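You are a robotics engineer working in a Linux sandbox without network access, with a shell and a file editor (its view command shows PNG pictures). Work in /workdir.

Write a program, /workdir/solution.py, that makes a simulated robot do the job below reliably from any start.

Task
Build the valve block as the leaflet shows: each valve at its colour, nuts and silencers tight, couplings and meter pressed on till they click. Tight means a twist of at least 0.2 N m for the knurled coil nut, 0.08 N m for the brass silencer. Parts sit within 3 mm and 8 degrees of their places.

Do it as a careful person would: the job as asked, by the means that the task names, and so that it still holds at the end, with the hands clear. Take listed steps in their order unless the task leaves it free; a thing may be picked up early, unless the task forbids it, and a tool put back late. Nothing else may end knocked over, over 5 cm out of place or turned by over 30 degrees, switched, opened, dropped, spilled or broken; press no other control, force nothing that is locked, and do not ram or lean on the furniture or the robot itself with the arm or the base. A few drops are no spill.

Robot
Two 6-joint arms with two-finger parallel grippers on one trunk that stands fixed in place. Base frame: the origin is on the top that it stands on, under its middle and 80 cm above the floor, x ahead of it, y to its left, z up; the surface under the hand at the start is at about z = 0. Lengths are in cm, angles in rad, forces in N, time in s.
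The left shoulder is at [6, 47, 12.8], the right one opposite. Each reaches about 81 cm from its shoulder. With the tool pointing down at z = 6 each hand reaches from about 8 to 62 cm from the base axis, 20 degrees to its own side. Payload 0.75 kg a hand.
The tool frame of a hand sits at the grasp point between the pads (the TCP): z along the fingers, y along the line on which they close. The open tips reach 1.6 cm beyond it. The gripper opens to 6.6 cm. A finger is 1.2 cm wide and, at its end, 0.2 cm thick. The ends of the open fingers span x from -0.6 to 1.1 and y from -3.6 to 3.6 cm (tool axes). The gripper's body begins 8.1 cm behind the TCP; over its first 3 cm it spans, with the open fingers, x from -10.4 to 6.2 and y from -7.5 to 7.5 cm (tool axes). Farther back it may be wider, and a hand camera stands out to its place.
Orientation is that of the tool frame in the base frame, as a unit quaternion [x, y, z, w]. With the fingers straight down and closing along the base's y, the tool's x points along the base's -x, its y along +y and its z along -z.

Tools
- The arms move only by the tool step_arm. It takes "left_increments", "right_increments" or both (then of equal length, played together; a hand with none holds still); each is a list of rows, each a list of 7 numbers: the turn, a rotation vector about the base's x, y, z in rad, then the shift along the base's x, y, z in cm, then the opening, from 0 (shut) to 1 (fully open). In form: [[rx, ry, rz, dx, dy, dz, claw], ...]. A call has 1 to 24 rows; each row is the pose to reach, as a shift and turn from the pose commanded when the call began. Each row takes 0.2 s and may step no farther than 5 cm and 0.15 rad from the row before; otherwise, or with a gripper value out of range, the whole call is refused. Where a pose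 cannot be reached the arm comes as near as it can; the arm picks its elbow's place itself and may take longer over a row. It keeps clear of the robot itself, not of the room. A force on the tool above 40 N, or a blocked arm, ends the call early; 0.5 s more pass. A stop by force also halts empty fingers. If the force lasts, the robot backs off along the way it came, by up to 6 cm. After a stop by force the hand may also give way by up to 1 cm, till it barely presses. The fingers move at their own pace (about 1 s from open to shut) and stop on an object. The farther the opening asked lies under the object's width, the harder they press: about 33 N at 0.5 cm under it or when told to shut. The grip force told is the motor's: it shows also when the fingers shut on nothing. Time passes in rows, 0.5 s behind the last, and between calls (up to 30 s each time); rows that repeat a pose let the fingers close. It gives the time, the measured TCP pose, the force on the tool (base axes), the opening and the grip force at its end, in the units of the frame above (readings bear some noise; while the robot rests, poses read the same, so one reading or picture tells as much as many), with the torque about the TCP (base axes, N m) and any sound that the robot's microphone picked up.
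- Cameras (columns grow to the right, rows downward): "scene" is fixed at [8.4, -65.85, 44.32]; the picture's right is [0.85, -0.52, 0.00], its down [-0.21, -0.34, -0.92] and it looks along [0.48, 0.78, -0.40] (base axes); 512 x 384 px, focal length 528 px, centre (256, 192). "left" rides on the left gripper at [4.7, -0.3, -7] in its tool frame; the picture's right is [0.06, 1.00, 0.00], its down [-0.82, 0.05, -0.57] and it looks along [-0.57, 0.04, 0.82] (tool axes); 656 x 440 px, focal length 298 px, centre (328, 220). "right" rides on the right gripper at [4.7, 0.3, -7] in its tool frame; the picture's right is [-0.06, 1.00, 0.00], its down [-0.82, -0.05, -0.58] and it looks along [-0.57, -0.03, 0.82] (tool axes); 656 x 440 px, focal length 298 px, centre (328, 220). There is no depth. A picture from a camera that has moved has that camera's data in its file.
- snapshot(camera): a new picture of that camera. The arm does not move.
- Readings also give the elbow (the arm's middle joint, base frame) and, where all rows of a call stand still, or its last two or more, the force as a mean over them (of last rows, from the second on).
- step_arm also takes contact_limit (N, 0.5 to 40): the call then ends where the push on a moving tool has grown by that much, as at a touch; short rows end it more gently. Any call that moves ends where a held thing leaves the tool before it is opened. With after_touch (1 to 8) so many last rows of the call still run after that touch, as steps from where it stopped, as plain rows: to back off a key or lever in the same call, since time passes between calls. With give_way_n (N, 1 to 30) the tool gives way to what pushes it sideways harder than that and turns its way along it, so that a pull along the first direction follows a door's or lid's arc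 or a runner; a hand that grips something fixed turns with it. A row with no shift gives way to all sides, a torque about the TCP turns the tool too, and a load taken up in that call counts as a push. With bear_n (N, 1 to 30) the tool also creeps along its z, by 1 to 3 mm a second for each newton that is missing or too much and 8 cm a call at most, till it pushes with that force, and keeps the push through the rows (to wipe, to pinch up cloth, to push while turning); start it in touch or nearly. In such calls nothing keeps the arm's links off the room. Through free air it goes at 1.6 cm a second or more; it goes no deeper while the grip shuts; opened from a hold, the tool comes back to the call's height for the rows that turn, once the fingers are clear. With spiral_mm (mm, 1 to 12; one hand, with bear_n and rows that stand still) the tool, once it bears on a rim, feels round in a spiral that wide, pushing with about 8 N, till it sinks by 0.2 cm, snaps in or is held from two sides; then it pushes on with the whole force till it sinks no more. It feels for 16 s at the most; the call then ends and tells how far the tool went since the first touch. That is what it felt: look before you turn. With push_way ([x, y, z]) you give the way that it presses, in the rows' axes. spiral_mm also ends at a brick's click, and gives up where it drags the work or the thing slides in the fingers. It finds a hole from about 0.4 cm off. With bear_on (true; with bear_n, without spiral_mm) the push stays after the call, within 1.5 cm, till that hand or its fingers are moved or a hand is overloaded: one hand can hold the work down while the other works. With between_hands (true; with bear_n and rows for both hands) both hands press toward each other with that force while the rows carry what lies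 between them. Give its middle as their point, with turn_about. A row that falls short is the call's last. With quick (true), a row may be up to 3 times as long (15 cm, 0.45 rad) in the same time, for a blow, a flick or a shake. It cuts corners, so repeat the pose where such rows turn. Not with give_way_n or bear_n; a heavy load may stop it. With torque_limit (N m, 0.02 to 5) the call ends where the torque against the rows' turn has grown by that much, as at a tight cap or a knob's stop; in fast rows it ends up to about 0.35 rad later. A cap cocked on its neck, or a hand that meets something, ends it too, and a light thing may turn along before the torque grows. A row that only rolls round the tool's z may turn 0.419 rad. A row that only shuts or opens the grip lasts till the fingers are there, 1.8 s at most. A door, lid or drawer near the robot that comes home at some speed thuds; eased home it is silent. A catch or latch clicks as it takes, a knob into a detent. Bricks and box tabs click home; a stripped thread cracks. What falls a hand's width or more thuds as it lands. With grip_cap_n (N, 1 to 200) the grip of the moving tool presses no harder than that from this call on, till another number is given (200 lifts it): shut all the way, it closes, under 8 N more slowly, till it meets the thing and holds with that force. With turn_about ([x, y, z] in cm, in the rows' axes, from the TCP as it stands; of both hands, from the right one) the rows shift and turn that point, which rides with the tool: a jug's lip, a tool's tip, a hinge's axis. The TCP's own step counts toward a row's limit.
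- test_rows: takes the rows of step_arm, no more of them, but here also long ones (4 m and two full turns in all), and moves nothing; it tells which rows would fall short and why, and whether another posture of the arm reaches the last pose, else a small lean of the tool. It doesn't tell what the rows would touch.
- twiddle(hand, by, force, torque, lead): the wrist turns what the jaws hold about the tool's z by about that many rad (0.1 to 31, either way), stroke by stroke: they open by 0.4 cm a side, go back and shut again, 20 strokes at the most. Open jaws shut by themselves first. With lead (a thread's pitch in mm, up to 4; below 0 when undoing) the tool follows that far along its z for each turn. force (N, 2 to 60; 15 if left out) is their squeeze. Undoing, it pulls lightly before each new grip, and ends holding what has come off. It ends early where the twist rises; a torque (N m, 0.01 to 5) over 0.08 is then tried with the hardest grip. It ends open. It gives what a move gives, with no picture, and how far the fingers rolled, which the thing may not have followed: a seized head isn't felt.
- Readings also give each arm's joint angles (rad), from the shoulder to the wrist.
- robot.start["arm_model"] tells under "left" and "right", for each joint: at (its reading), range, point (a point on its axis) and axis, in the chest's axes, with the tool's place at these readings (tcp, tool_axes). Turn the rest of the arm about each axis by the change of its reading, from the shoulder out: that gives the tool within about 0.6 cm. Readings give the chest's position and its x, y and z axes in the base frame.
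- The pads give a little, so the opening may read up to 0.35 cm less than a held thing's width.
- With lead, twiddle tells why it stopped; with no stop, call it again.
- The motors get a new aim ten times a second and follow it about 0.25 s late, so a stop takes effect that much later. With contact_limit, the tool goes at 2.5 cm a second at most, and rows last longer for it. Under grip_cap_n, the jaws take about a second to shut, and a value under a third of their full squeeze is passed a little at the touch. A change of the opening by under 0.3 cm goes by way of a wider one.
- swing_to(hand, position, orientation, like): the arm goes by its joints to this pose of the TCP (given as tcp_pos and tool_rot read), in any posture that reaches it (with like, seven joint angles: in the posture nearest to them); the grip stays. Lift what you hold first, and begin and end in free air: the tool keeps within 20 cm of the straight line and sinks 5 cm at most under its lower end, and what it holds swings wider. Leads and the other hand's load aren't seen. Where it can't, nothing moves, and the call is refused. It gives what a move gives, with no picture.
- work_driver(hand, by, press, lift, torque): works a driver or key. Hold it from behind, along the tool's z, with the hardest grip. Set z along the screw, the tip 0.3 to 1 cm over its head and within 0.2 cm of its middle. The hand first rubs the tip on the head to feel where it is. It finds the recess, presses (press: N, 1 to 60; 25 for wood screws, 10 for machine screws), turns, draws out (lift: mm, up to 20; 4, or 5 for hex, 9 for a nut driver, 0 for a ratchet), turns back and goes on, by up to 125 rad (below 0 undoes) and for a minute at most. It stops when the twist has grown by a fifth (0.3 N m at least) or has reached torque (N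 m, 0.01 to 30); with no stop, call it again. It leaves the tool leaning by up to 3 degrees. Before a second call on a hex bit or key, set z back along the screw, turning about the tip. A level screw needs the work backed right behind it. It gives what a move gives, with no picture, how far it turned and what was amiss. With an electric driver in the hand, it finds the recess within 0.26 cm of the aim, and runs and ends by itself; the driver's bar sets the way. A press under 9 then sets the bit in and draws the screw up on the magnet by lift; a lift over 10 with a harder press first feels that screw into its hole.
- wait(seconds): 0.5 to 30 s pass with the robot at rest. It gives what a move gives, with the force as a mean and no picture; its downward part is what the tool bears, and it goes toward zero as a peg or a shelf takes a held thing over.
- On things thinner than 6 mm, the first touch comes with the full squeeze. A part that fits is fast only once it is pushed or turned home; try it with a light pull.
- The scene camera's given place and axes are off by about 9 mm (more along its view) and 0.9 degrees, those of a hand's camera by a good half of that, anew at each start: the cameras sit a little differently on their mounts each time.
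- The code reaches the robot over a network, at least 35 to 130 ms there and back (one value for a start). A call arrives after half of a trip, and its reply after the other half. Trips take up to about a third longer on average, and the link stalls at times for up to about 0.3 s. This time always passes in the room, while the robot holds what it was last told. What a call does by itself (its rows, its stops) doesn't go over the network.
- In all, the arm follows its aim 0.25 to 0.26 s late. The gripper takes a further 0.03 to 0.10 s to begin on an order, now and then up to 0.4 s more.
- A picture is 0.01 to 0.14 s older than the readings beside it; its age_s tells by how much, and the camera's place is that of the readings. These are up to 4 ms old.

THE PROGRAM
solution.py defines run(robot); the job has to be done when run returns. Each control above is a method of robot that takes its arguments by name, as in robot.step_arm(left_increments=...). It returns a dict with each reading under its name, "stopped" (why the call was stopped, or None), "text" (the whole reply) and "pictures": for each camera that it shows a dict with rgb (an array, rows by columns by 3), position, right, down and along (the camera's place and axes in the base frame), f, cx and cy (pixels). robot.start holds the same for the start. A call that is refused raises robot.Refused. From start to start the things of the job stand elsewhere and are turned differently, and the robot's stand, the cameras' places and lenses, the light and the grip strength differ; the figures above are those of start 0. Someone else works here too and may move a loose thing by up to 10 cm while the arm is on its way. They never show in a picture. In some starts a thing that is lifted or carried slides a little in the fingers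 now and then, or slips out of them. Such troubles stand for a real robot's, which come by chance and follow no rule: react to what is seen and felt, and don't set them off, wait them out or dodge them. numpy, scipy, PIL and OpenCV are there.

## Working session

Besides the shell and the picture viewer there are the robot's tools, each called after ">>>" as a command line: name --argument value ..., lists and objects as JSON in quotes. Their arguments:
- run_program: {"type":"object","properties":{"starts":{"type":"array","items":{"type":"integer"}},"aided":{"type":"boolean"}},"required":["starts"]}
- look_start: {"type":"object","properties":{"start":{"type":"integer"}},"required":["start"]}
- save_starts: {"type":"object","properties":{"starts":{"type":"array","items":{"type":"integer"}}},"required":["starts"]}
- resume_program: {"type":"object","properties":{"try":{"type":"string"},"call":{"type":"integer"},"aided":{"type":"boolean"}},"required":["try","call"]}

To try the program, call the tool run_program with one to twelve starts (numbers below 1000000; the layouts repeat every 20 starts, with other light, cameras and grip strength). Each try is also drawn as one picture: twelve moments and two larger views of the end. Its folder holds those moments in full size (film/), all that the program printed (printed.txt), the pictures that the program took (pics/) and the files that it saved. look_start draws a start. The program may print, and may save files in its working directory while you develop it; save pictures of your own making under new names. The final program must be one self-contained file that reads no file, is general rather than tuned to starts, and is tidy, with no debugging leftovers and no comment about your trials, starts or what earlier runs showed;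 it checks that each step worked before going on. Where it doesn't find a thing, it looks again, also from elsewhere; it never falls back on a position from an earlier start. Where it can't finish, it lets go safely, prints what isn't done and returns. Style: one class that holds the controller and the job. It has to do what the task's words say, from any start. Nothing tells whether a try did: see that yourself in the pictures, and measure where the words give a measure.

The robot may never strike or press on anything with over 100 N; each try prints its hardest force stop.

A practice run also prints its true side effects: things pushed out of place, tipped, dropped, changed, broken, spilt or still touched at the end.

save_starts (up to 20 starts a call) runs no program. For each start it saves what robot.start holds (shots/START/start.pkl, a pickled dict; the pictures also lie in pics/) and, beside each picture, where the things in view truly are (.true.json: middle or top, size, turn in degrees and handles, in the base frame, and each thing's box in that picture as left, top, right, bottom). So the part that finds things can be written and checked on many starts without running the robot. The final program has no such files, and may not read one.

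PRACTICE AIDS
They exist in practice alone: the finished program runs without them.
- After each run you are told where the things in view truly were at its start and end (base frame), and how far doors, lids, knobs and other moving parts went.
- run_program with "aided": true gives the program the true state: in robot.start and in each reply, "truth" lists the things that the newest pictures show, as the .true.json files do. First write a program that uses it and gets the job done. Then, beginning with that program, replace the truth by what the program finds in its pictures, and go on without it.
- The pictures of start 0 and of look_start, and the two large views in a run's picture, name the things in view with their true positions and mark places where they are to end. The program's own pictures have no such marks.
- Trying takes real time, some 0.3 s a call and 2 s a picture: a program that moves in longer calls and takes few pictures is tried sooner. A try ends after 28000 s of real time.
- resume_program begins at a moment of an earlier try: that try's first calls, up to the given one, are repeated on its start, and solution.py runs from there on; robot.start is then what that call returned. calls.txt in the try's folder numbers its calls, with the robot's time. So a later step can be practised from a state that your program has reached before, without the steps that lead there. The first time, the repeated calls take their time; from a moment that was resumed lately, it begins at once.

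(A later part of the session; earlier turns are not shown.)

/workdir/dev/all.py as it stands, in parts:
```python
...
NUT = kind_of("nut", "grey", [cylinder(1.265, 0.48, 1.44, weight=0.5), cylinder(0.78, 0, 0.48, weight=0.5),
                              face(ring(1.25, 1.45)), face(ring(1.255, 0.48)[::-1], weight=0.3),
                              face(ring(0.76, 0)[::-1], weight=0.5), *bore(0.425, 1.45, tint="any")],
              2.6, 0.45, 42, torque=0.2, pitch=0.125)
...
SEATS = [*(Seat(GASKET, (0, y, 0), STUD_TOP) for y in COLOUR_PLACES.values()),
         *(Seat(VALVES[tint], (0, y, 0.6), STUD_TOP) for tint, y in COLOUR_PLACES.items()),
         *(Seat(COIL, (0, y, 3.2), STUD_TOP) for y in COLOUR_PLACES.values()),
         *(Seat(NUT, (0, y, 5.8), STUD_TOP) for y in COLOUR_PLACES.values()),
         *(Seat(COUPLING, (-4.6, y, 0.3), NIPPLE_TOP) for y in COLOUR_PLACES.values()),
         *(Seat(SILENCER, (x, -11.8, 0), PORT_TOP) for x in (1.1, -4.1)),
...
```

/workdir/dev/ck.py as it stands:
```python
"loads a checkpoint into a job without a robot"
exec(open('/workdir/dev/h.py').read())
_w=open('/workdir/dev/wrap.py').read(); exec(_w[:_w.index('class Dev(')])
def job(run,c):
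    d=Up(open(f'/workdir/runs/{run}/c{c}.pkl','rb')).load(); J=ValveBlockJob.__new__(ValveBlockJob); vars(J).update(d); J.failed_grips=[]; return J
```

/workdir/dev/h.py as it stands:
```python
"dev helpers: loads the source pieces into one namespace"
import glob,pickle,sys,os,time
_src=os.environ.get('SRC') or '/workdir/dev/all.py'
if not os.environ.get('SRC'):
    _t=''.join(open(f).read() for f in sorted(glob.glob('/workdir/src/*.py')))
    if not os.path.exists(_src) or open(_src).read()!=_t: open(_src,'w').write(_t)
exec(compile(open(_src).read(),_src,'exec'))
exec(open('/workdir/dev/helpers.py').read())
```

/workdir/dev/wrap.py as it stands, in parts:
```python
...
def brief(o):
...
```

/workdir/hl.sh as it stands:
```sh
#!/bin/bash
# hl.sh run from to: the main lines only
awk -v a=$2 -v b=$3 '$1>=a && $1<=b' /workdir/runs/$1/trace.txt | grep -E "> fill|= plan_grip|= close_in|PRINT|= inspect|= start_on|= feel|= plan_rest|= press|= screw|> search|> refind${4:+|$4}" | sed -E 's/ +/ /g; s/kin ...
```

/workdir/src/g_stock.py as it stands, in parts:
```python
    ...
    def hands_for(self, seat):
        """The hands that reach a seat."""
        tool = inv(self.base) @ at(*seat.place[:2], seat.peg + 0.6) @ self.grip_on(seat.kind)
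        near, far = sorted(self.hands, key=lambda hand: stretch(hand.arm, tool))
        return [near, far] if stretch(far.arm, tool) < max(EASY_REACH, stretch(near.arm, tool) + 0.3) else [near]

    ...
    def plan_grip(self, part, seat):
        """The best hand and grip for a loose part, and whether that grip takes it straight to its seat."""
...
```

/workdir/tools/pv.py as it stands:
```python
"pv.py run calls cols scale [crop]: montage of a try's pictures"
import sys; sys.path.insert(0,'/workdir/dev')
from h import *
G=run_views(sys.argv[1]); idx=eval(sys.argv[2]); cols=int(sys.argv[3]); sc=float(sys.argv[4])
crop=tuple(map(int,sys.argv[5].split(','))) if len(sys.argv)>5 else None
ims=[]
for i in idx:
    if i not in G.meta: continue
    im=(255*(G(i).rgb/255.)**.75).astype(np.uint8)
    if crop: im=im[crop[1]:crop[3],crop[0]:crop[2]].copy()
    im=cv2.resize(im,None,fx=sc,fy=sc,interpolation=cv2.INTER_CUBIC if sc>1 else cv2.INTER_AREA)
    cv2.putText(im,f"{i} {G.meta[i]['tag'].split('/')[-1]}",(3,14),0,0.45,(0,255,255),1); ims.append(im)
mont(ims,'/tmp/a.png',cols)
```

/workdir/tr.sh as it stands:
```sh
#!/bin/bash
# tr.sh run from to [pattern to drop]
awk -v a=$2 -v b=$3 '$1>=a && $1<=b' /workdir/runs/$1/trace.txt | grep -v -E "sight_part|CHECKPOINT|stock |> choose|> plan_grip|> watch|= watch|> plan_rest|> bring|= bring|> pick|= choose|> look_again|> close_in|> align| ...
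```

>>> run_program --starts '[600,601,602,603,605,606,607,608,611,613,617,619]' --aided true

```text
start 600: the program ran to its end; ended at 1397 s after 935 calls; force stops 0; side effects: none; picture: runs/022_start600/film.png
truly, at the start (base frame, cm): valve gasket middle [47.1, 31.0, 3.3], turned -90.0 degrees; blue valve middle [33.6, 24.0, 3.6], turned -90.0 degrees; solenoid coil middle [25.2, 15.6, 3.6], turned -3.0 degrees; valve gasket middle [47.1, 24.5, 3.3], turned -90.0 degrees; yellow valve middle [46.2, 37.9, 2.7], turned 2.0 degrees; solenoid coil middle [55.5, 23.5, 2.7], turned 85.0 degrees; valve gasket middle [47.1, 18.0, 3.3], turned -90.0 degrees; red valve middle [31.2, 30.1, 3.6], turned -118.0 degrees; solenoid coil middle [56.4, 3.7, 2.7], turned 174.0 degrees; knurled coil nut middle [55.1, -3.0, 2.1], turned 32.0 degrees; outlet coupling middle [42.3, -1.2, 3.6], turned 26.0 degrees; knurled coil nut middle [52.2, -16.5, 2.1], turned -11.0 degrees; outlet coupling middle [43.3, -13.8, 3.6], turned -4.0 degrees; knurled coil nut middle [52.6, -21.2, 2.1], turned -89.0 degrees; outlet coupling middle [40.0, -22.1, 3.6], turned -90.0 degrees; brass silencer middle [33.5, -17.8, 3.8], turned 98.0 degrees
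truly, at the end (base frame, cm): valve gasket middle [33.7, 11.9, 4.8], turned -91.0 degrees; blue valve middle [33.6, 11.9, 6.4], turned -91.0 degrees; solenoid coil middle [33.6, 11.9, 9.0], turned 12.0 degrees; valve gasket middle [33.5, 5.9, 4.8], turned -92.0 degrees; yellow valve middle [33.5, 5.9, 6.4], turned -92.0 degrees; solenoid coil middle [33.5, 5.9, 9.0], turned 96.0 degrees; red valve middle [33.4, -0.1, 6.4], turned -91.0 degrees; solenoid coil middle [33.4, -0.1, 9.0], turned 167.0 degrees; knurled coil nut middle [33.6, 11.9, 11.0], turned 11.0 degrees; outlet coupling middle [29.0, 12.0, 6.1], turned -27.0 degrees; knurled coil nut middle [33.5, 5.9, 11.0], turned -6.0 degrees; outlet coupling middle [28.9, 6.0, 6.1], turned -24.0 degrees; knurled coil nut middle [33.4, -0.1, 11.0], turned -159.0 degrees; outlet coupling middle [28.8, 0.0, 6.1], turned -114.0 degrees; brass silencer middle [29.2, -5.8, 6.0], turned 79.0 degrees; brass silencer middle [34.4, -5.9, 6.0], turned -38.0 degrees
gasket: it isn't home [117]x1; coil: it slipped out of the fingers [338]x1; silencer: the fingers slide off it [836]x1; The valve block is built. [935]x1;
gas49 gas80 gas36 blu28 red70 yel36 coi26 coi52 coi86 nut147 nut148 nut174 cou71 cou33 cou56 sil115 sil93 met30 cpu 101 MB 199

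start 601: the program ran to its end; ended at 1349 s after 921 calls; force stops 0; side effects: none; picture: runs/022_start601/film.png
truly, at the start (base frame, cm): valve gasket middle [47.0, 26.0, 3.3], turned -90.0 degrees; blue valve middle [30.2, 20.0, 3.6], turned -13.0 degrees; solenoid coil middle [46.3, 31.9, 2.7], turned 71.0 degrees; valve gasket middle [47.0, 19.5, 3.3], turned -90.0 degrees; yellow valve middle [39.2, 29.0, 3.6], turned 69.0 degrees; solenoid coil middle [44.8, -12.6, 3.6], turned -20.0 degrees; valve gasket middle [47.0, 13.0, 3.3], turned -90.0 degrees; red valve middle [30.7, 26.8, 3.6], turned -73.0 degrees; solenoid coil middle [55.5, -2.3, 2.7], turned -121.0 degrees; knurled coil nut middle [52.4, -14.4, 2.1], turned 1.0 degrees; outlet coupling middle [37.0, -16.4, 3.6], turned 144.0 degrees; knurled coil nut middle [46.5, -20.5, 3.0], turned -90.0 degrees; outlet coupling middle [40.0, -22.3, 3.6], turned -90.0 degrees; knurled coil nut middle [53.1, -25.9, 2.1], turned 65.0 degrees; outlet coupling middle [42.7, -26.8, 3.6], turned -113.0 degrees; brass silencer middle [34.7, -20.7, 3.8], turned -59.0 degrees
truly, at the end (base frame, cm): valve gasket middle [33.4, 4.6, 4.8], turned -95.0 degrees; blue valve middle [33.4, 4.6, 6.4], turned -94.0 degrees; solenoid coil middle [33.3, 4.6, 9.0], turned 76.0 degrees; valve gasket middle [33.0, -1.5, 4.8], turned -93.0 degrees; yellow valve middle [33.0, -1.5, 6.4], turned -94.0 degrees; solenoid coil middle [32.6, -7.4, 9.0], turned -40.0 degrees; valve gasket middle [32.7, -7.4, 4.8], turned -93.0 degrees; red valve middle [32.7, -7.5, 6.4], turned -93.0 degrees; solenoid coil middle [33.0, -1.5, 9.0], turned -150.0 degrees; knurled coil nut middle [33.4, 4.5, 11.0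], turned -10.0 degrees; outlet coupling middle [28.8, 4.8, 6.1], turned -164.0 degrees; knurled coil nut middle [32.6, -7.4, 11.0], turned -129.0 degrees; outlet coupling middle [28.4, -1.2, 6.1], turned -112.0 degrees; knurled coil nut middle [33.0, -1.5, 11.0], turned 32.0 degrees; outlet coupling middle [28.0, -7.2, 6.1], turned -130.0 degrees; brass silencer middle [28.2, -13.0, 6.0], turned -79.0 degrees
The valve block is built. [921]x1;
gas44 gas52 gas68 blu37 red59 yel70 coi73 coi36 coi66 nut158 nut142 nut143 cou61 cou31 cou25 sil96 sil94 met33 cpu 87 MB 199

start 602: the program ran to its end; ended at 1754 s after 1250 calls; force stops 0; side effects: none; picture: runs/022_start602/film.png
truly, at the start (base frame, cm): valve gasket middle [47.1, 21.0, 3.3], turned -90.0 degrees; blue valve middle [30.8, 15.3, 3.6], turned 176.0 degrees; solenoid coil middle [25.4, 4.8, 3.6], turned 180.0 degrees; valve gasket middle [47.1, 14.5, 3.3], turned -90.0 degrees; yellow valve middle [37.0, 25.9, 3.4], turned -161.0 degrees; solenoid coil middle [28.2, -29.2, 3.6], turned 53.0 degrees; valve gasket middle [47.1, 8.0, 3.3], turned -90.0 degrees; red valve middle [25.9, 17.2, 3.6], turned 178.0 degrees; solenoid coil middle [53.1, -14.7, 2.8], turned 92.0 degrees; knurled coil nut middle [44.3, -14.7, 3.0], turned -115.0 degrees; outlet coupling middle [40.0, -22.5, 3.6], turned -90.0 degrees; knurled coil nut middle [42.7, -26.4, 3.0], turned -35.0 degrees; outlet coupling middle [36.4, -24.4, 3.6], turned -160.0 degrees; knurled coil nut middle [44.5, -31.7, 3.0], turned -176.0 degrees; outlet coupling middle [35.7, -33.2, 3.6], turned -59.0 degrees; brass silencer middle [26.8, -24.0, 3.8], turned 127.0 degrees
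truly, at the end (base frame, cm): valve gasket middle [34.4, 1.3, 4.8], turned -90.0 degrees; blue valve middle [34.3, 1.3, 6.4], turned -90.0 degrees; solenoid coil middle [34.3, 1.2, 9.0], turned -169.0 degrees; valve gasket middle [34.4, -4.7, 4.8], turned -89.0 degrees; yellow valve middle [34.3, -4.7, 6.4], turned -91.0 degrees; solenoid coil middle [34.3, -10.8, 9.0], turned 37.0 degrees; valve gasket middle [34.4, -10.7, 4.8], turned -91.0 degrees; red valve middle [34.3, -10.8, 6.4], turned -90.0 degrees; solenoid coil middle [34.3, -4.7, 9.0], turned 76.0 degrees; knurled coil nut middle [34.3, 1.3, 11.0], turned -119.0 degrees; outlet coupling middle [29.7, -4.7, 6.1], turned -110.0 degrees; knurled coil nut middle [34.3, -4.7, 11.0], turned -55.0 degrees; outlet coupling middle [29.7, -10.7, 6.1], turned -171.0 degrees; knurled coil nut middle [34.3, -10.7, 11.0], turned 149.0 degrees; outlet coupling middle [29.7, 1.3, 6.1], turned -65.0 degrees; brass silencer middle [35.4, -16.5, 6.0], turned -179.0 degrees
blue valve: it doesn't go on [280, 393, 496]x3; The valve block is built. [1250]x1;
gas56 gas51 gas65 blu492 red61 yel65 coi32 coi31 coi79 nut145 nut151 nut128 cou51 cou35 cou29 sil91 sil94 met34 cpu 113 MB 199

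start 603: the program ran to its end; ended at 1525 s after 999 calls; force stops 0; side effects: none; picture: runs/022_start603/film.png
truly, at the start (base frame, cm): valve gasket middle [47.1, 36.0, 3.3], turned -90.0 degrees; blue valve middle [33.6, 29.0, 3.6], turned -90.0 degrees; solenoid coil middle [53.5, -3.8, 2.7], turned 1.0 degrees; valve gasket middle [47.1, 29.5, 3.3], turned -90.0 degrees; yellow valve middle [41.5, 44.5, 2.7], turned -162.0 degrees; solenoid coil middle [53.3, 7.0, 2.7], turned -33.0 degrees; valve gasket middle [47.1, 23.0, 3.3], turned -90.0 degrees; red valve middle [34.0, 37.2, 3.6], turned -44.0 degrees; solenoid coil middle [53.2, 22.1, 2.7], turned -99.0 degrees; knurled coil nut middle [44.3, -2.8, 3.0], turned 16.0 degrees; outlet coupling middle [38.4, -7.2, 3.6], turned -63.0 degrees; knurled coil nut middle [43.8, -8.1, 3.0], turned -119.0 degrees; outlet coupling middle [39.1, -12.9, 3.6], turned -5.0 degrees; knurled coil nut middle [51.2, -15.3, 2.6], turned 117.0 degrees; outlet coupling middle [36.0, -16.6, 3.6], turned 44.0 degrees; brass silencer middle [29.2, -10.6, 3.8], turned 9.0 degrees
truly, at the end (base frame, cm): valve gasket middle [33.7, 16.8, 4.8], turned -90.0 degrees; blue valve middle [33.7, 16.8, 6.4], turned -91.0 degrees; solenoid coil middle [33.6, 10.8, 9.0], turned 6.0 degrees; valve gasket middle [33.6, 4.8, 4.8], turned -91.0 degrees; yellow valve middle [33.6, 10.9, 6.4], turned -91.0 degrees; solenoid coil middle [33.6, 4.9, 9.0], turned -14.0 degrees; valve gasket middle [33.7, 10.8, 4.8], turned -91.0 degrees; red valve middle [33.6, 4.9, 6.4], turned -91.0 degrees; solenoid coil middle [33.7, 16.8, 9.0], turned -77.0 degrees; knurled coil nut middle [33.7, 16.8, 11.0], turned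 -3.0 degrees; outlet coupling middle [29.1, 16.9, 6.1], turned -112.0 degrees; knurled coil nut middle [33.6, 4.8, 11.0], turned -142.0 degrees; outlet coupling middle [29.0, 4.9, 6.1], turned -6.0 degrees; knurled coil nut middle [33.6, 10.8, 11.0], turned 163.0 degrees; outlet coupling middle [29.0, 10.9, 6.1], turned 35.0 degrees; brass silencer middle [29.4, -0.9, 6.0], turned -16.0 degrees
blue valve: it slipped out of the fingers [142]x1; silencer: it isn't home [891, 957]x2; The valve block is built. [999]x1;
gas57 gas36 gas30 blu164 red35 yel37 coi35 coi52 coi65 nut160 nut146 nut159 cou104 cou63 cou59 sil113 sil104 met43 cpu 124 MB 199

start 605: the program ran to its end; ended at 1268 s after 821 calls; force stops 0; side effects: none; picture: runs/022_start605/film.png
truly, at the start (base frame, cm): valve gasket middle [42.1, 36.0, 3.3], turned -90.0 degrees; blue valve middle [24.3, 29.8, 3.6], turned 169.0 degrees; solenoid coil middle [50.0, 29.0, 2.7], turned 119.0 degrees; valve gasket middle [42.1, 29.5, 3.3], turned -90.0 degrees; yellow valve middle [39.1, 44.0, 2.7], turned -84.0 degrees; solenoid coil middle [49.0, -18.1, 2.7], turned 153.0 degrees; valve gasket middle [42.1, 23.0, 3.3], turned -90.0 degrees; red valve middle [32.9, 38.3, 3.6], turned 86.0 degrees; solenoid coil middle [50.9, 8.8, 2.7], turned -156.0 degrees; knurled coil nut middle [49.3, -3.2, 2.1], turned -77.0 degrees; outlet coupling middle [35.7, 2.0, 3.6], turned -54.0 degrees; knurled coil nut middle [44.7, -8.0, 3.0], turned -46.0 degrees; outlet coupling middle [36.9, -12.1, 3.6], turned 93.0 degrees; knurled coil nut middle [41.5, -16.5, 3.0], turned -90.0 degrees; outlet coupling middle [35.0, -17.1, 3.6], turned -90.0 degrees; brass silencer middle [25.4, -7.8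, 3.8], turned -71.0 degrees
truly, at the end (base frame, cm): valve gasket middle [28.2, 17.3, 4.8], turned -93.0 degrees; blue valve middle [28.2, 17.3, 6.4], turned -92.0 degrees; solenoid coil middle [28.1, 17.3, 9.0], turned 133.0 degrees; yellow valve middle [28.0, 11.3, 6.4], turned -93.0 degrees; solenoid coil middle [27.9, 11.3, 9.0], turned 161.0 degrees; valve gasket middle [28.0, 11.3, 4.8], turned -93.0 degrees; red valve middle [27.7, 5.3, 6.4], turned -92.0 degrees; solenoid coil middle [27.7, 5.3, 9.0], turned -138.0 degrees; knurled coil nut middle [28.2, 17.3, 11.0], turned -100.0 degrees; outlet coupling middle [23.6, 17.5, 6.1], turned -70.0 degrees; knurled coil nut middle [27.7, 5.3, 11.0], turned -64.0 degrees; outlet coupling middle [23.4, 11.5, 6.1], turned 88.0 degrees; knurled coil nut middle [28.0, 11.3, 11.0], turned -103.0 degrees; outlet coupling middle [23.1, 5.5, 6.1], turned -115.0 degrees; brass silencer middle [23.4, -0.3, 6.0], turned -86.0 degrees; pressure meter middle [26.9, 23.1, 6.4], turned -90.0 degrees
The valve block is built. [821]x1;
gas43 gas30 gas27 blu34 red43 yel30 coi26 coi48 coi66 nut159 nut154 nut167 cou35 cou32 cou62 sil91 sil93 met63 cpu 86 MB 200

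start 606: the program ran to its end; ended at 1578 s after 1056 calls; force stops 0; side effects: none; picture: runs/022_start606/film.png
truly, at the start (base frame, cm): valve gasket middle [47.0, 16.0, 3.3], turned -90.0 degrees; blue valve middle [32.2, 9.7, 3.6], turned -49.0 degrees; solenoid coil middle [49.0, -24.7, 3.6], turned -103.0 degrees; valve gasket middle [47.0, 9.5, 3.3], turned -90.0 degrees; yellow valve middle [43.6, 21.6, 3.2], turned -27.0 degrees; solenoid coil middle [54.7, 8.3, 2.7], turned 80.0 degrees; valve gasket middle [47.0, 3.0, 3.3], turned -90.0 degrees; red valve middle [34.2, 19.3, 3.6], turned 88.0 degrees; solenoid coil middle [25.8, -38.8, 3.6], turned -150.0 degrees; knurled coil nut middle [54.8, -22.8, 2.1], turned 136.0 degrees; outlet coupling middle [42.8, -22.5, 3.6], turned 69.0 degrees; knurled coil nut middle [51.7, -33.0, 2.3], turned -5.0 degrees; outlet coupling middle [37.5, -28.0, 3.6], turned -60.0 degrees; knurled coil nut middle [52.2, -38.7, 2.1], turned -81.0 degrees; outlet coupling middle [40.0, -37.1, 3.6], turned -90.0 degrees; brass silencer middle [32.5, -29.5, 3.8], turned -90.0 degrees
truly, at the end (base frame, cm): valve gasket middle [33.0, -11.2, 4.8], turned -89.0 degrees; blue valve middle [32.9, -5.1, 6.4], turned -90.0 degrees; solenoid coil middle [33.1, -17.1, 9.0], turned -105.0 degrees; valve gasket middle [33.2, -17.2, 4.8], turned -89.0 degrees; yellow valve middle [33.0, -11.2, 6.4], turned -89.0 degrees; solenoid coil middle [33.0, -11.1, 9.0], turned 88.0 degrees; valve gasket middle [32.9, -5.1, 4.8], turned -90.0 degrees; red valve middle [33.2, -17.1, 6.4], turned -89.0 degrees; solenoid coil middle [32.9, -5.2, 9.0], turned -166.0 degrees; knurled coil nut middle [33.0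, -11.2, 11.0], turned 119.0 degrees; outlet coupling middle [28.4, -11.3, 6.1], turned 42.0 degrees; knurled coil nut middle [33.1, -17.2, 11.0], turned -1.0 degrees; outlet coupling middle [28.5, -17.3, 6.1], turned -65.0 degrees; knurled coil nut middle [32.9, -5.2, 11.0], turned -97.0 degrees; outlet coupling middle [28.3, -5.3, 6.1], turned -111.0 degrees; brass silencer middle [29.2, -23.1, 6.0], turned -107.0 degrees
yellow valve: it slipped out of the fingers [327]x1; The valve block is built. [1056]x1;
gas121 gas92 gas85 blu54 red73 yel148 coi30 coi30 coi57 nut156 nut141 nut152 cou43 cou29 cou34 sil103 sil132 met37 cpu 105 MB 200

start 607: the program ran to its end; ended at 1093 s after 728 calls; force stops 0; side effects: none; picture: runs/022_start607/film.png
truly, at the start (base frame, cm): valve gasket middle [47.0, 21.0, 3.3], turned -90.0 degrees; blue valve middle [26.2, 12.5, 3.6], turned 173.0 degrees; solenoid coil middle [42.2, -3.9, 3.6], turned -27.0 degrees; valve gasket middle [47.0, 14.5, 3.3], turned -90.0 degrees; yellow valve middle [38.5, 26.3, 3.2], turned -99.0 degrees; solenoid coil middle [56.1, 12.8, 2.7], turned 37.0 degrees; valve gasket middle [47.0, 8.0, 3.3], turned -90.0 degrees; red valve middle [30.6, 22.2, 3.6], turned 2.0 degrees; solenoid coil middle [40.0, -25.1, 3.6], turned -33.0 degrees; knurled coil nut middle [49.2, -21.2, 3.0], turned -131.0 degrees; outlet coupling middle [41.7, -18.6, 3.6], turned 31.0 degrees; knurled coil nut middle [54.2, -26.1, 2.1], turned -132.0 degrees; outlet coupling middle [44.4, -24.4, 3.6], turned -155.0 degrees; knurled coil nut middle [48.2, -33.9, 3.0], turned -59.0 degrees; outlet coupling middle [37.4, -33.3, 3.6], turned -84.0 degrees; brass silencer middle [30.0, -23.6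, 3.8], turned 147.0 degrees
truly, at the end (base frame, cm): valve gasket middle [35.1, 0.9, 4.8], turned -91.0 degrees; blue valve middle [35.1, 0.9, 6.4], turned -91.0 degrees; solenoid coil middle [35.0, -5.2, 9.0], turned -72.0 degrees; valve gasket middle [35.1, -5.2, 4.8], turned -91.0 degrees; yellow valve middle [35.0, -5.2, 6.4], turned -91.0 degrees; solenoid coil middle [35.1, 0.8, 9.0], turned 65.0 degrees; valve gasket middle [35.0, -11.1, 4.8], turned -91.0 degrees; red valve middle [35.0, -11.2, 6.4], turned -90.0 degrees; solenoid coil middle [35.0, -11.1, 9.0], turned -47.0 degrees; knurled coil nut middle [49.3, -21.2, 3.0], turned -131.0 degrees; outlet coupling middle [30.4, -5.1, 6.1], turned 20.0 degrees; knurled coil nut middle [54.3, -26.1, 2.1], turned -132.0 degrees; outlet coupling middle [30.4, -11.1, 6.1], turned -168.0 degrees; knurled coil nut middle [35.0, -11.1, 11.0], turned -95.0 degrees; outlet coupling middle [30.5, 0.9, 6.2], turned -101.0 degrees; brass silencer middle [30.8, -16.9, 6.0], turned 130.0 degrees
nut: no hand can get at it [399, 399, 399]x20; The valve block is built. [728]x1;
gas68 gas58 gas74 blu43 red73 yel72 coi65 coi39 coi35 nut0FAIL nut126 nut0FAIL cou70 cou31 cou40 sil100 sil92 met41 cpu 81 MB 199

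start 608: the program ran to its end; ended at 1398 s after 958 calls; force stops 0; side effects: none; picture: runs/022_start608/film.png
truly, at the start (base frame, cm): valve gasket middle [42.1, 31.0, 3.3], turned -90.0 degrees; blue valve middle [25.8, 23.7, 3.6], turned -62.0 degrees; solenoid coil middle [34.2, 29.4, 3.6], turned 144.0 degrees; valve gasket middle [42.1, 24.5, 3.3], turned -90.0 degrees; yellow valve middle [36.3, 36.8, 3.1], turned 85.0 degrees; solenoid coil middle [22.1, -19.6, 3.6], turned -90.0 degrees; valve gasket middle [42.1, 18.0, 3.3], turned -90.0 degrees; red valve middle [27.6, 30.5, 3.6], turned -90.0 degrees; solenoid coil middle [36.0, -6.5, 3.6], turned -6.0 degrees; knurled coil nut middle [49.2, -4.0, 2.1], turned -140.0 degrees; outlet coupling middle [36.6, -2.2, 3.6], turned 35.0 degrees; knurled coil nut middle [47.5, -16.4, 2.1], turned 179.0 degrees; outlet coupling middle [38.0, -17.5, 3.6], turned -168.0 degrees; knurled coil nut middle [46.5, -22.8, 2.3], turned -116.0 degrees; outlet coupling middle [34.1, -23.0, 3.6], turned -41.0 degrees; brass silencer middle [28.6, -11.5, 3.8], turned 151.0 degrees
truly, at the end (base frame, cm): valve gasket middle [28.1, 11.5, 4.8], turned -91.0 degrees; blue valve middle [28.0, 11.5, 6.4], turned -91.0 degrees; solenoid coil middle [28.0, 11.6, 9.0], turned 171.0 degrees; valve gasket middle [27.8, -0.5, 4.8], turned -91.0 degrees; yellow valve middle [27.9, 5.6, 6.4], turned -92.0 degrees; solenoid coil middle [27.7, -0.5, 9.0], turned -107.0 degrees; valve gasket middle [27.9, 5.6, 4.8], turned -92.0 degrees; red valve middle [27.8, -0.5, 6.4], turned -91.0 degrees; solenoid coil middle [27.9, 5.5, 9.0], turned 11.0 degrees; knurled coil nut middle [28.0, 11.6, 11.0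], turned -155.0 degrees; outlet coupling middle [23.4, 11.7, 6.2], turned 21.0 degrees; knurled coil nut middle [27.9, 5.6, 11.0], turned 171.0 degrees; outlet coupling middle [23.3, 5.7, 6.1], turned 173.0 degrees; knurled coil nut middle [27.7, -0.4, 11.0], turned -144.0 degrees; outlet coupling middle [23.1, -0.3, 6.1], turned -60.0 degrees; brass silencer middle [23.5, -6.1, 6.0], turned 116.0 degrees
The valve block is built. [958]x1;
gas46 gas29 gas28 blu29 red49 yel69 coi29 coi35 coi61 nut152 nut173 nut157 cou81 cou32 cou39 sil176 sil98 met51 cpu 106 MB 199

start 611: the program ran to its end; ended at 1233 s after 829 calls; force stops 0; side effects: none; picture: runs/022_start611/film.png
truly, at the start (base frame, cm): valve gasket middle [37.1, 21.0, 3.3], turned -90.0 degrees; blue valve middle [23.6, 14.0, 3.6], turned -90.0 degrees; solenoid coil middle [16.2, 13.1, 3.6], turned -125.0 degrees; valve gasket middle [37.1, 14.5, 3.3], turned -90.0 degrees; yellow valve middle [25.7, 23.4, 3.6], turned 175.0 degrees; solenoid coil middle [41.9, -5.3, 3.2], turned -67.0 degrees; valve gasket middle [37.1, 8.0, 3.3], turned -90.0 degrees; red valve middle [17.2, 18.3, 3.6], turned 98.0 degrees; solenoid coil middle [43.5, -13.4, 2.7], turned -62.0 degrees; knurled coil nut middle [44.0, -22.8, 2.1], turned -48.0 degrees; outlet coupling middle [26.0, -24.7, 3.6], turned -104.0 degrees; knurled coil nut middle [36.5, -25.5, 3.0], turned -90.0 degrees; outlet coupling middle [30.0, -27.3, 3.6], turned -90.0 degrees; knurled coil nut middle [38.5, -30.3, 3.0], turned 28.0 degrees; outlet coupling middle [27.4, -33.7, 3.6], turned -22.0 degrees; brass silencer middle [22.5, -24.5, 3.8], turned -90.0 degrees
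truly, at the end (base frame, cm): valve gasket middle [23.9, -2.2, 4.8], turned -95.0 degrees; blue valve middle [23.8, -2.2, 6.4], turned -96.0 degrees; solenoid coil middle [23.8, -2.2, 9.0], turned -117.0 degrees; valve gasket middle [23.3, -8.1, 4.8], turned -95.0 degrees; yellow valve middle [23.3, -8.1, 6.4], turned -95.0 degrees; solenoid coil middle [23.2, -8.1, 9.0], turned -90.0 degrees; valve gasket middle [22.7, -14.1, 4.8], turned -96.0 degrees; red valve middle [22.8, -14.0, 6.4], turned -95.0 degrees; solenoid coil middle [22.7, -14.1, 9.0], turned -84.0 degrees; knurled coil nut middle [23.3, -8.1, 11.0], turned -93.0 degrees; outlet coupling middle [18.1, -13.7, 6.1], turned -80.0 degrees; knurled coil nut middle [22.7, -14.1, 11.0], turned -134.0 degrees; outlet coupling middle [18.7, -7.7, 6.1], turned -111.0 degrees; knurled coil nut middle [23.8, -2.1, 11.0], turned -16.0 degrees; outlet coupling middle [19.2, -1.7, 6.1], turned -44.0 degrees; brass silencer middle [18.1, -19.5, 6.0], turned -122.0 degrees
The valve block is built. [829]x1;
gas44 gas57 gas64 blu44 red76 yel78 coi31 coi34 coi56 nut133 nut128 nut120 cou36 cou28 cou28 sil84 sil96 met36 cpu 81 MB 198

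start 613: the program ran to its end; ended at 1782 s after 1192 calls; force stops 0; side effects: none; picture: runs/022_start613/film.png
truly, at the start (base frame, cm): valve gasket middle [42.1, 26.0, 3.3], turned -90.0 degrees; blue valve middle [27.4, 19.0, 3.6], turned 167.0 degrees; solenoid coil middle [49.2, 31.8, 2.7], turned -75.0 degrees; valve gasket middle [42.1, 19.5, 3.3], turned -90.0 degrees; yellow valve middle [32.8, 25.1, 3.6], turned -116.0 degrees; solenoid coil middle [39.1, 31.7, 3.1], turned 151.0 degrees; valve gasket middle [42.1, 13.0, 3.3], turned -90.0 degrees; red valve middle [20.4, 25.3, 3.6], turned 179.0 degrees; solenoid coil middle [49.6, -8.3, 2.7], turned -159.0 degrees; knurled coil nut middle [49.4, -15.1, 2.1], turned -176.0 degrees; outlet coupling middle [41.4, -13.7, 3.6], turned -163.0 degrees; knurled coil nut middle [49.1, -21.6, 2.1], turned -21.0 degrees; outlet coupling middle [34.6, -21.3, 3.6], turned 127.0 degrees; knurled coil nut middle [47.0, -26.4, 2.7], turned 94.0 degrees; outlet coupling middle [32.3, -25.3, 3.6], turned -173.0 degrees; brass silencer middle [25.7, -17.0, 3.8], turned 79.0 degrees
truly, at the end (base frame, cm): valve gasket middle [29.0, 5.8, 4.8], turned -93.0 degrees; blue valve middle [29.0, 5.8, 6.4], turned -93.0 degrees; solenoid coil middle [28.8, -0.3, 9.0], turned -62.0 degrees; valve gasket middle [28.8, -0.2, 4.8], turned -92.0 degrees; yellow valve middle [28.8, -0.2, 6.4], turned -92.0 degrees; solenoid coil middle [29.0, 5.8, 9.0], turned -135.0 degrees; valve gasket middle [28.6, -6.2, 4.8], turned -92.0 degrees; red valve middle [28.6, -6.2, 6.4], turned -92.0 degrees; solenoid coil middle [28.6, -6.2, 9.0], turned -179.0 degrees; knurled coil nut middle [29.0,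 5.8, 11.0], turned 155.0 degrees; knurled coil nut middle [28.8, -0.2, 11.0], turned -67.0 degrees; outlet coupling middle [24.2, 0.0, 6.2], turned 106.0 degrees; knurled coil nut middle [28.6, -6.2, 11.0], turned 121.0 degrees; outlet coupling middle [24.0, -6.0, 6.1], turned 162.0 degrees; brass silencer middle [24.3, -11.9, 6.0], turned 64.0 degrees; brass silencer middle [29.5, -12.0, 6.0], turned -111.0 degrees
nut: it isn't home [602]x1; silencer: the fingers slide off it [846]x1; silencer: it isn't between the fingers [961]x1; silencer: it slipped out of the fingers [1034]x1; The valve block is built. [1192]x1;
gas68 gas72 gas38 blu33 red64 yel37 coi58 coi59 coi42 nut191 nut197 nut143 cou69 cou36 cou34 sil130 sil401 met46 cpu 126 MB 199

start 617: the program ran to its end; ended at 2424 s after 1800 calls; force stops 0; side effects: none; picture: runs/022_start617/film.png
truly, at the start (base frame, cm): valve gasket middle [47.1, 16.0, 3.3], turned -90.0 degrees; blue valve middle [34.8, 8.4, 3.6], turned -180.0 degrees; solenoid coil middle [55.7, -1.1, 2.7], turned 167.0 degrees; valve gasket middle [47.1, 9.5, 3.3], turned -90.0 degrees; yellow valve middle [40.5, 20.7, 3.4], turned -22.0 degrees; solenoid coil middle [44.8, -5.4, 3.6], turned -97.0 degrees; valve gasket middle [47.1, 3.0, 3.3], turned -90.0 degrees; red valve middle [27.7, 12.4, 3.6], turned 48.0 degrees; solenoid coil middle [52.5, -31.8, 2.7], turned -81.0 degrees; knurled coil nut middle [44.6, -19.0, 3.0], turned -55.0 degrees; outlet coupling middle [36.5, -28.6, 3.6], turned -94.0 degrees; knurled coil nut middle [46.7, -31.6, 3.0], turned -91.0 degrees; outlet coupling middle [42.6, -30.7, 3.6], turned -40.0 degrees; knurled coil nut middle [46.5, -36.5, 3.0], turned -90.0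 degrees; outlet coupling middle [37.1, -37.8, 3.6], turned 109.0 degrees; brass silencer middle [28.2, -28.6, 3.8], turned 60.0 degrees
truly, at the end (base frame, cm): valve gasket middle [33.1, -11.3, 4.8], turned -92.0 degrees; blue valve middle [33.5, -5.4, 6.4], turned -94.0 degrees; solenoid coil middle [33.1, -11.3, 9.7], turned 33.0 degrees; valve gasket middle [32.7, -17.3, 4.8], turned -92.0 degrees; yellow valve middle [33.0, -11.3, 7.1], turned 54.0 degrees; solenoid coil middle [32.7, -17.3, 9.0], turned -60.0 degrees; valve gasket middle [33.5, -5.4, 4.8], turned -94.0 degrees; red valve middle [32.7, -17.4, 6.4], turned -94.0 degrees; solenoid coil middle [33.4, -5.4, 9.0], turned -99.0 degrees; knurled coil nut middle [33.1, -11.3, 11.7], turned -44.0 degrees; outlet coupling middle [28.1, -17.0, 6.1], turned -112.0 degrees; knurled coil nut middle [32.7, -17.3, 11.0], turned -132.0 degrees; outlet coupling middle [28.5, -11.0, 6.1], turned -58.0 degrees; knurled coil nut middle [33.5, -5.3, 11.0], turned -165.0 degrees; outlet coupling middle [28.9, -5.0, 6.1], turned 85.0 degrees; brass silencer middle [28.2, -22.8, 6.0], turned 46.0 degrees
yellow valve: it isn't home [341, 363, 385]x10; coil: it isn't home [665, 689, 718]x10; nut: it isn't between the fingers [1214]x1; nut: it isn't home [1324, 1347, 1392]x9; silencer: the fingers slide off it [1701]x1; Not done: meter [1800]x1;
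gas82 gas62 gas62 blu74 red70 yel339FAIL coi42 coi38 coi354FAIL nut133 nut122 nut681FAIL cou34 cou28 cou26 sil118 sil92 cpu 206 MB 200

start 619: the program ran to its end; ended at 1348 s after 934 calls; force stops 0; side effects: none; picture: runs/022_start619/film.png
truly, at the start (base frame, cm): valve gasket middle [37.1, 21.0, 3.3], turned -90.0 degrees; blue valve middle [21.4, 14.8, 3.6], turned -122.0 degrees; solenoid coil middle [41.9, -2.5, 3.1], turned 167.0 degrees; valve gasket middle [37.1, 14.5, 3.3], turned -90.0 degrees; yellow valve middle [30.3, 28.3, 2.7], turned 145.0 degrees; solenoid coil middle [31.9, -14.1, 3.6], turned -8.0 degrees; valve gasket middle [37.1, 8.0, 3.3], turned -90.0 degrees; red valve middle [16.5, 22.6, 3.6], turned -37.0 degrees; solenoid coil middle [42.5, 5.4, 2.7], turned 172.0 degrees; knurled coil nut middle [43.8, -17.4, 2.1], turned 60.0 degrees; outlet coupling middle [33.3, -19.6, 3.6], turned 156.0 degrees; knurled coil nut middle [42.8, -26.4, 2.1], turned -22.0 degrees; outlet coupling middle [30.0, -27.3, 3.6], turned -90.0 degrees; knurled coil nut middle [36.2, -33.4, 3.0], turned -18.0 degrees; outlet coupling middle [27.7, -33.4, 3.6], turned -33.0 degrees; brass silencer middle [19.8, -26.8, 3.8], turned 18.0 degrees
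truly, at the end (base frame, cm): valve gasket middle [23.8, -0.9, 4.8], turned -92.0 degrees; blue valve middle [23.8, -0.8, 6.4], turned -92.0 degrees; solenoid coil middle [23.4, -12.9, 9.0], turned 142.0 degrees; valve gasket middle [23.7, -6.9, 4.8], turned -93.0 degrees; yellow valve middle [23.7, -6.8, 6.4], turned -93.0 degrees; solenoid coil middle [23.8, -0.9, 9.0], turned -29.0 degrees; valve gasket middle [23.4, -12.9, 4.8], turned -92.0 degrees; red valve middle [23.5, -12.9, 6.4], turned -92.0 degrees; solenoid coil middle [23.6, -6.8, 9.0], turned -168.0 degrees; knurled coil nut middle [23.6, -6.9, 11.0], turned 15.0 degrees; outlet coupling middle [19.0, -6.7, 6.1], turned 144.0 degrees; knurled coil nut middle [23.4, -12.9, 11.0], turned -53.0 degrees; outlet coupling middle [18.8, -12.7, 6.1], turned -115.0 degrees; knurled coil nut middle [23.8, -0.9, 11.0], turned -52.0 degrees; outlet coupling middle [19.2, -0.7, 6.1], turned -48.0 degrees; brass silencer middle [19.1, -18.5, 6.0], turned 8.0 degrees
silencer: it isn't to be seen on its peg [813, 845]x2; The valve block is built. [934]x1;
gas59 gas60 gas68 blu43 red59 yel70 coi29 coi50 coi88 nut138 nut129 nut132 cou35 cou29 cou31 sil104 sil129 met34 cpu 93 MB 199
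```

```bash
cd /workdir; ./hl.sh 022_start607 385 402 | head -12; grep -A22 "> take_stock" runs/022_start607/trace.txt | head -1 >/dev/null; grep "stock nut" runs/022_start607/trace.txt | head; cat > /tmp/t8.py <<'E'
exec(open('/workdir/dev/ck.py').read())
J=job('022_start607',9); seat=SEATS[9]
print([h.name for h in J.hands_for(seat)], brief(inv(J.base)), brief(J.base@J.bench))
for p in J.loose:
    if p.kind is NUT:
        print(brief(J.base@p.place),p.level,p.stands,p.merit)
        try: print('  ',brief(J.plan_grip(p,seat)))
        except Setback as e: print('  ',e)
E
python /tmp/t8.py
```

```text
 394 581.6 = feel_for_peg True 
 394 581.6 = start_on_peg True
 399 588.5 = inspect <-0.00 -0.00 3.10 y-0 t0.0> 
 399 588.5 PRINT coil fitted
 399 588.5 > fill nut@(0, 6.0, 5.8)
 399 588.5 PRINT nut: no hand can get at it
 399 588.5 PRINT nut fitted
 399 588.5 > fill nut@(0, -6.0, 5.8)
 399 588.5 = plan_grip {cost=0.00 right grip=<0.08 0.02 2.00 y15 t0.0> direct=True w2.60 room=4.16} 
 401 593.6 = plan_grip {cost=0.03 right grip=<0.08 0.02 2.00 y15 t0.0> direct=True w2.60 room=4.22} 
  47   63.3     stock nut <14.58 -15.85 -3.10 y2 t0.0> 0.76 -3.1
  47   63.3     stock nut <13.10 -28.87 -2.20 y3 t0.0> 0.69 -2.2
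  47   63.3     stock nut <19.07 -21.07 -3.10 y-3 t0.0> 0.67 -3.1
['left'] <34.79 -5.42 4.52 y-0 t0.2> <-0.05 0.07 0.03 y-0 t0.0>
<14.51 -15.78 -3.07 y2 t0.0> -3.1 True 0.7642624615728459
   no hand can get at it
<13.03 -28.80 -2.17 y3 t0.0> -2.2 True 0.6921737407813876
   {cost=3.00 hand=right grip=<0.08 0.02 2.00 y15 t0.0> direct=False width=2.60 opening=4.60 room=4.16}
<19.00 -21.01 -3.07 y-3 t0.0> -3.1 True 0.6714161611128239
   {cost=3.04 hand=right grip=<0.08 0.02 2.00 y15 t0.0> direct=False width=2.60 opening=4.60 room=1.90}
```

```bash
cd /workdir; ./tr.sh 022_start617 292 366 "step" | head -70
```

```text
 292 435.7 held <0.20 0.03 2.30 y-180 t0.0> part at <-11.33 12.57 4.81 y-1 t2.3> drift [-0.04 -0.01 -0.07] TRUE [23.6, 2.5, 10.8] y89.0 t3 foot 4.80
 298 444.6 = plan_grip {cost=0.34 hand=right grip=<0.30 0.00 2.45 y0 t0.0> direct=True width=3.20 opening=5.20 room=1.33} 
 298 444.6 > park left
 302 456.1 = plan_grip {cost=0.34 hand=right grip=<0.30 0.00 2.45 y0 t0.0> direct=True width=3.20 opening=5.20 room=1.33} 
 307 461.2 note close 0.80 <-8.84 12.47 -2.32 y-0 t0.7>
 308 462.6 = close_in {kind=yellow valve pose=<0.38 0.00 2.52 y0 t0.0> width=3.10} 
 309 464.4 = pick (right, True) 
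 309 464.4 > start_on_peg right yellow valve@(0, 0.0, 0.6)
 311 466.8 held <0.43 -0.01 2.57 y0 t0.0> part at <0.34 0.29 9.46 y-1 t0.6> drift [-0.01 0.05 0.11] TRUE [35.3, -9.9, 15.2] y90.0 t1 foot 9.40
 315 470.3 held <0.43 -0.01 2.56 y0 t0.0> part at <-0.04 -0.13 7.39 y0 t0.1> drift [-0.02 -0.12 -0.07] TRUE [34.9, -10.2, 13.2] y90.0 t0 foot 7.40
 319 473.8 held <0.43 -0.01 2.56 y0 t0.0> part at <0.00 -0.06 7.37 y-0 t0.3> drift [ 0.01 -0.01 -0.01] TRUE [35.0, -10.2, 13.2] y90.0 t0 foot 7.40
 319 473.8 > feel_for_peg right yellow valve@(0, 0.0, 0.6) <0.00 0.00 7.42 y0 t0.0> 4
 322 476.4 held <0.43 -0.01 2.56 y0 t0.0> part at <-0.13 0.04 6.41 y-0 t1.4> drift [-0. -0.01 -0. ] TRUE [34.9, -10.0, 12.2] y90.0 t1 foot 6.40
 322 476.4 = feel_for_peg True 
 322 476.4 = start_on_peg True [1.4s]
 322 476.4 > slide_home right yellow valve@(0, 0.0, 0.6)
 324 479.4 held <0.45 -0.01 2.54 y0 t0.0> part at <-0.07 0.03 5.80 y0 t1.4> drift [-0.02 -0.05 0. ] TRUE [34.9, -10.1, 11.6] y90.0 t1 foot 5.80
 326 482.6 held <0.45 -0.01 2.53 y0 t0.0> part at <-0.08 -0.04 1.50 y-1 t0.4> drift [-0.04 -0. 0.03] TRUE [34.9, -10.1, 7.3] y90.0 t1 foot 1.40
 328 484.2 held <0.45 -0.01 2.54 y0 t0.0> part at <-0.01 0.04 1.40 y-0 t0.1> drift [-0.03 0.01 -0.01] TRUE [35.0, -10.0, 7.2] y90.0 t0 foot 1.40
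 330 485.6 held <0.45 -0.01 2.54 y0 t0.0> part at <-0.01 0.04 1.39 y0 t0.8> drift [-0.05 -0.04 0.02] TRUE [35.0, -10.0, 7.2] y90.0 t1 foot 1.30
 332 489.0 held <0.45 -0.01 2.53 y0 t0.0> part at <-0.06 -0.03 1.38 y-0 t0.3> drift [-0.04 -0.04 -0.01] TRUE [35.0, -10.1, 7.2] y90.0 t1 foot 1.30
 334 490.8 held <0.42 0.00 2.54 y0 t0.0> part at <-0.04 -0.00 1.35 y0 t0.3> drift [-0.02 0.01 0.02] TRUE [35.0, -10.0, 7.1] y90.0 t2 foot 1.30
 336 494.2 held <0.42 0.00 2.54 y0 t0.0> part at <-0.02 0.01 1.33 y-0 t1.0> drift [-0.01 0.02 -0.01] TRUE [35.0, -10.0, 7.1] y90.0 t2 foot 1.20
 338 495.9 held <0.42 0.00 2.54 y0 t0.0> part at <-0.04 -0.01 1.38 y-0 t0.3> drift [ 0.01 -0.03 0.01] TRUE [35.0, -10.0, 7.2] y90.0 t2 foot 1.30
 338 495.9 = slide_home True [2.9s]
 338 495.9 > is_stuck right yellow valve@(0, 0.0, 0.6) True 0
 338 495.9 = is_stuck False 
 340 500.1 > inspect right yellow valve@(0, 0.0, 0.6)
 341 500.1 = inspect <-0.00 0.00 1.24 y-0 t0.0> 
 341 500.1 PRINT yellow valve: it isn't home
 341 500.1 > let_go yellow valve@(0, 0.0, 0.6) True
 343 504.2 > return_to yellow valve@(0, 0.0, 0.6)
 346 506.5 > inspect right yellow valve@(0, 0.0, 0.6)
 347 506.5 = inspect <-0.00 0.00 1.20 y-1 t0.0> 
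 347 506.5 = return_to (right, <-0.00 0.00 1.20 y-1 t0.0>) 
 347 506.5 > regrip right yellow valve@(0, 0.0, 0.6) <-0.00 0.00 1.20 y-1 t0.0>
 351 510.5 note close 0.64 <0.07 0.03 1.27 y-1 t2.4>
 352 511.7 = close_in {kind=yellow valve pose=<0.29 0.00 2.23 y0 t0.0> width=3.10} 
 352 511.7 > slide_home right yellow valve@(0, 0.0, 0.6)
 354 514.7 held <0.27 0.01 2.20 y-0 t0.0> part at <-0.03 0.05 1.34 y0 t0.3> drift [-0.06 -0.02 0.04] TRUE [35.0, -10.0, 7.1] y90.0 t2 foot 1.20
 356 516.4 held <0.27 0.01 2.19 y0 t0.0> part at <-0.04 0.03 1.33 y0 t0.3> drift [ 0.01 -0.03 -0.01] TRUE [35.0, -10.0, 7.1] y90.0 t3 foot 1.20
 358 519.9 held <0.27 0.01 2.19 y0 t0.0> part at <-0.03 0.05 1.32 y-0 t0.7> drift [-0.02 -0.02 -0.02] TRUE [35.0, -9.9, 7.1] y90.0 t3 foot 1.20
 360 521.7 held <0.27 0.01 2.19 y0 t0.0> part at <-0.03 0.06 1.32 y0 t0.6> drift [-0.03 -0.03 -0. ] TRUE [35.0, -9.9, 7.1] y90.0 t3 foot 1.20
 360 521.7 = slide_home True [1.3s]
 360 521.7 > is_stuck right yellow valve@(0, 0.0, 0.6) True 1
 360 521.7 = is_stuck False 
 362 525.8 > inspect right yellow valve@(0, 0.0, 0.6)
 363 525.8 = inspect <-0.00 0.00 1.23 y-0 t0.0> 
 363 525.8 PRINT yellow valve: it isn't home
 363 525.8 > let_go yellow valve@(0, 0.0, 0.6) True
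 365 529.8 > return_to yellow valve@(0, 0.0, 0.6)
```

```bash
cd /workdir; grep "stock yellow" runs/022_start617/trace.txt; awk '$1>=272 && $1<=303' runs/022_start617/trace.txt | grep -E "= sight_part|> look_again|note close|= close_in|= plan_grip" | sed -E 's/ +/ /g' | cut -c1-200; python tools/pv.py 022_start617 "range(272,308)" 4 1 170,0,500,300
```

```text
  48   59.5     stock yellow valve <5.77 30.46 -2.69 y-112 t12.7> 0.78 -3.1
 278 410.3 = plan_grip {cost=4.00 hand=left grip=<-0.30 0.00 2.45 y180 t0.0> direct=False width=3.20 opening=5.20 room=5.64} 
 280 416.9 > look_again left {kind=yellow valve place=<40.76 20.37 1.94 y-112 t12.7> level=-3.10 stands=False merit=0.78}
 281 416.9 = sight_part {pose=<5.60 30.45 -2.34 y-113 t17.9> score=0.78 count=155.00 level=-3.10 inverted=0 merit=0.78} 
 281 416.9 = plan_grip {cost=4.12 hand=left grip=<-0.30 0.00 2.45 y180 t0.0> direct=False width=3.20 opening=5.20 room=6.40} 
 287 423.5 note close 0.69 <5.60 30.51 -2.28 y-113 t17.4>
 288 424.8 = close_in {kind=yellow valve pose=<0.25 0.00 2.30 y180 t0.0> width=3.10} 
 298 444.6 = plan_grip {cost=0.34 hand=right grip=<0.30 0.00 2.45 y0 t0.0> direct=True width=3.20 opening=5.20 room=1.33} 
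 301 456.1 > look_again right {kind=yellow valve place=<26.11 2.32 2.47 y0 t0.1> level=-2.20 stands=True merit=1}
 302 456.1 = sight_part {pose=<-8.85 12.45 -2.22 y180 t0.9> score=0.87 count=152.00 level=-2.20 inverted=0 merit=0.87} 
 302 456.1 = plan_grip {cost=0.34 hand=right grip=<0.30 0.00 2.45 y0 t0.0> direct=True width=3.20 opening=5.20 room=1.33} 
```

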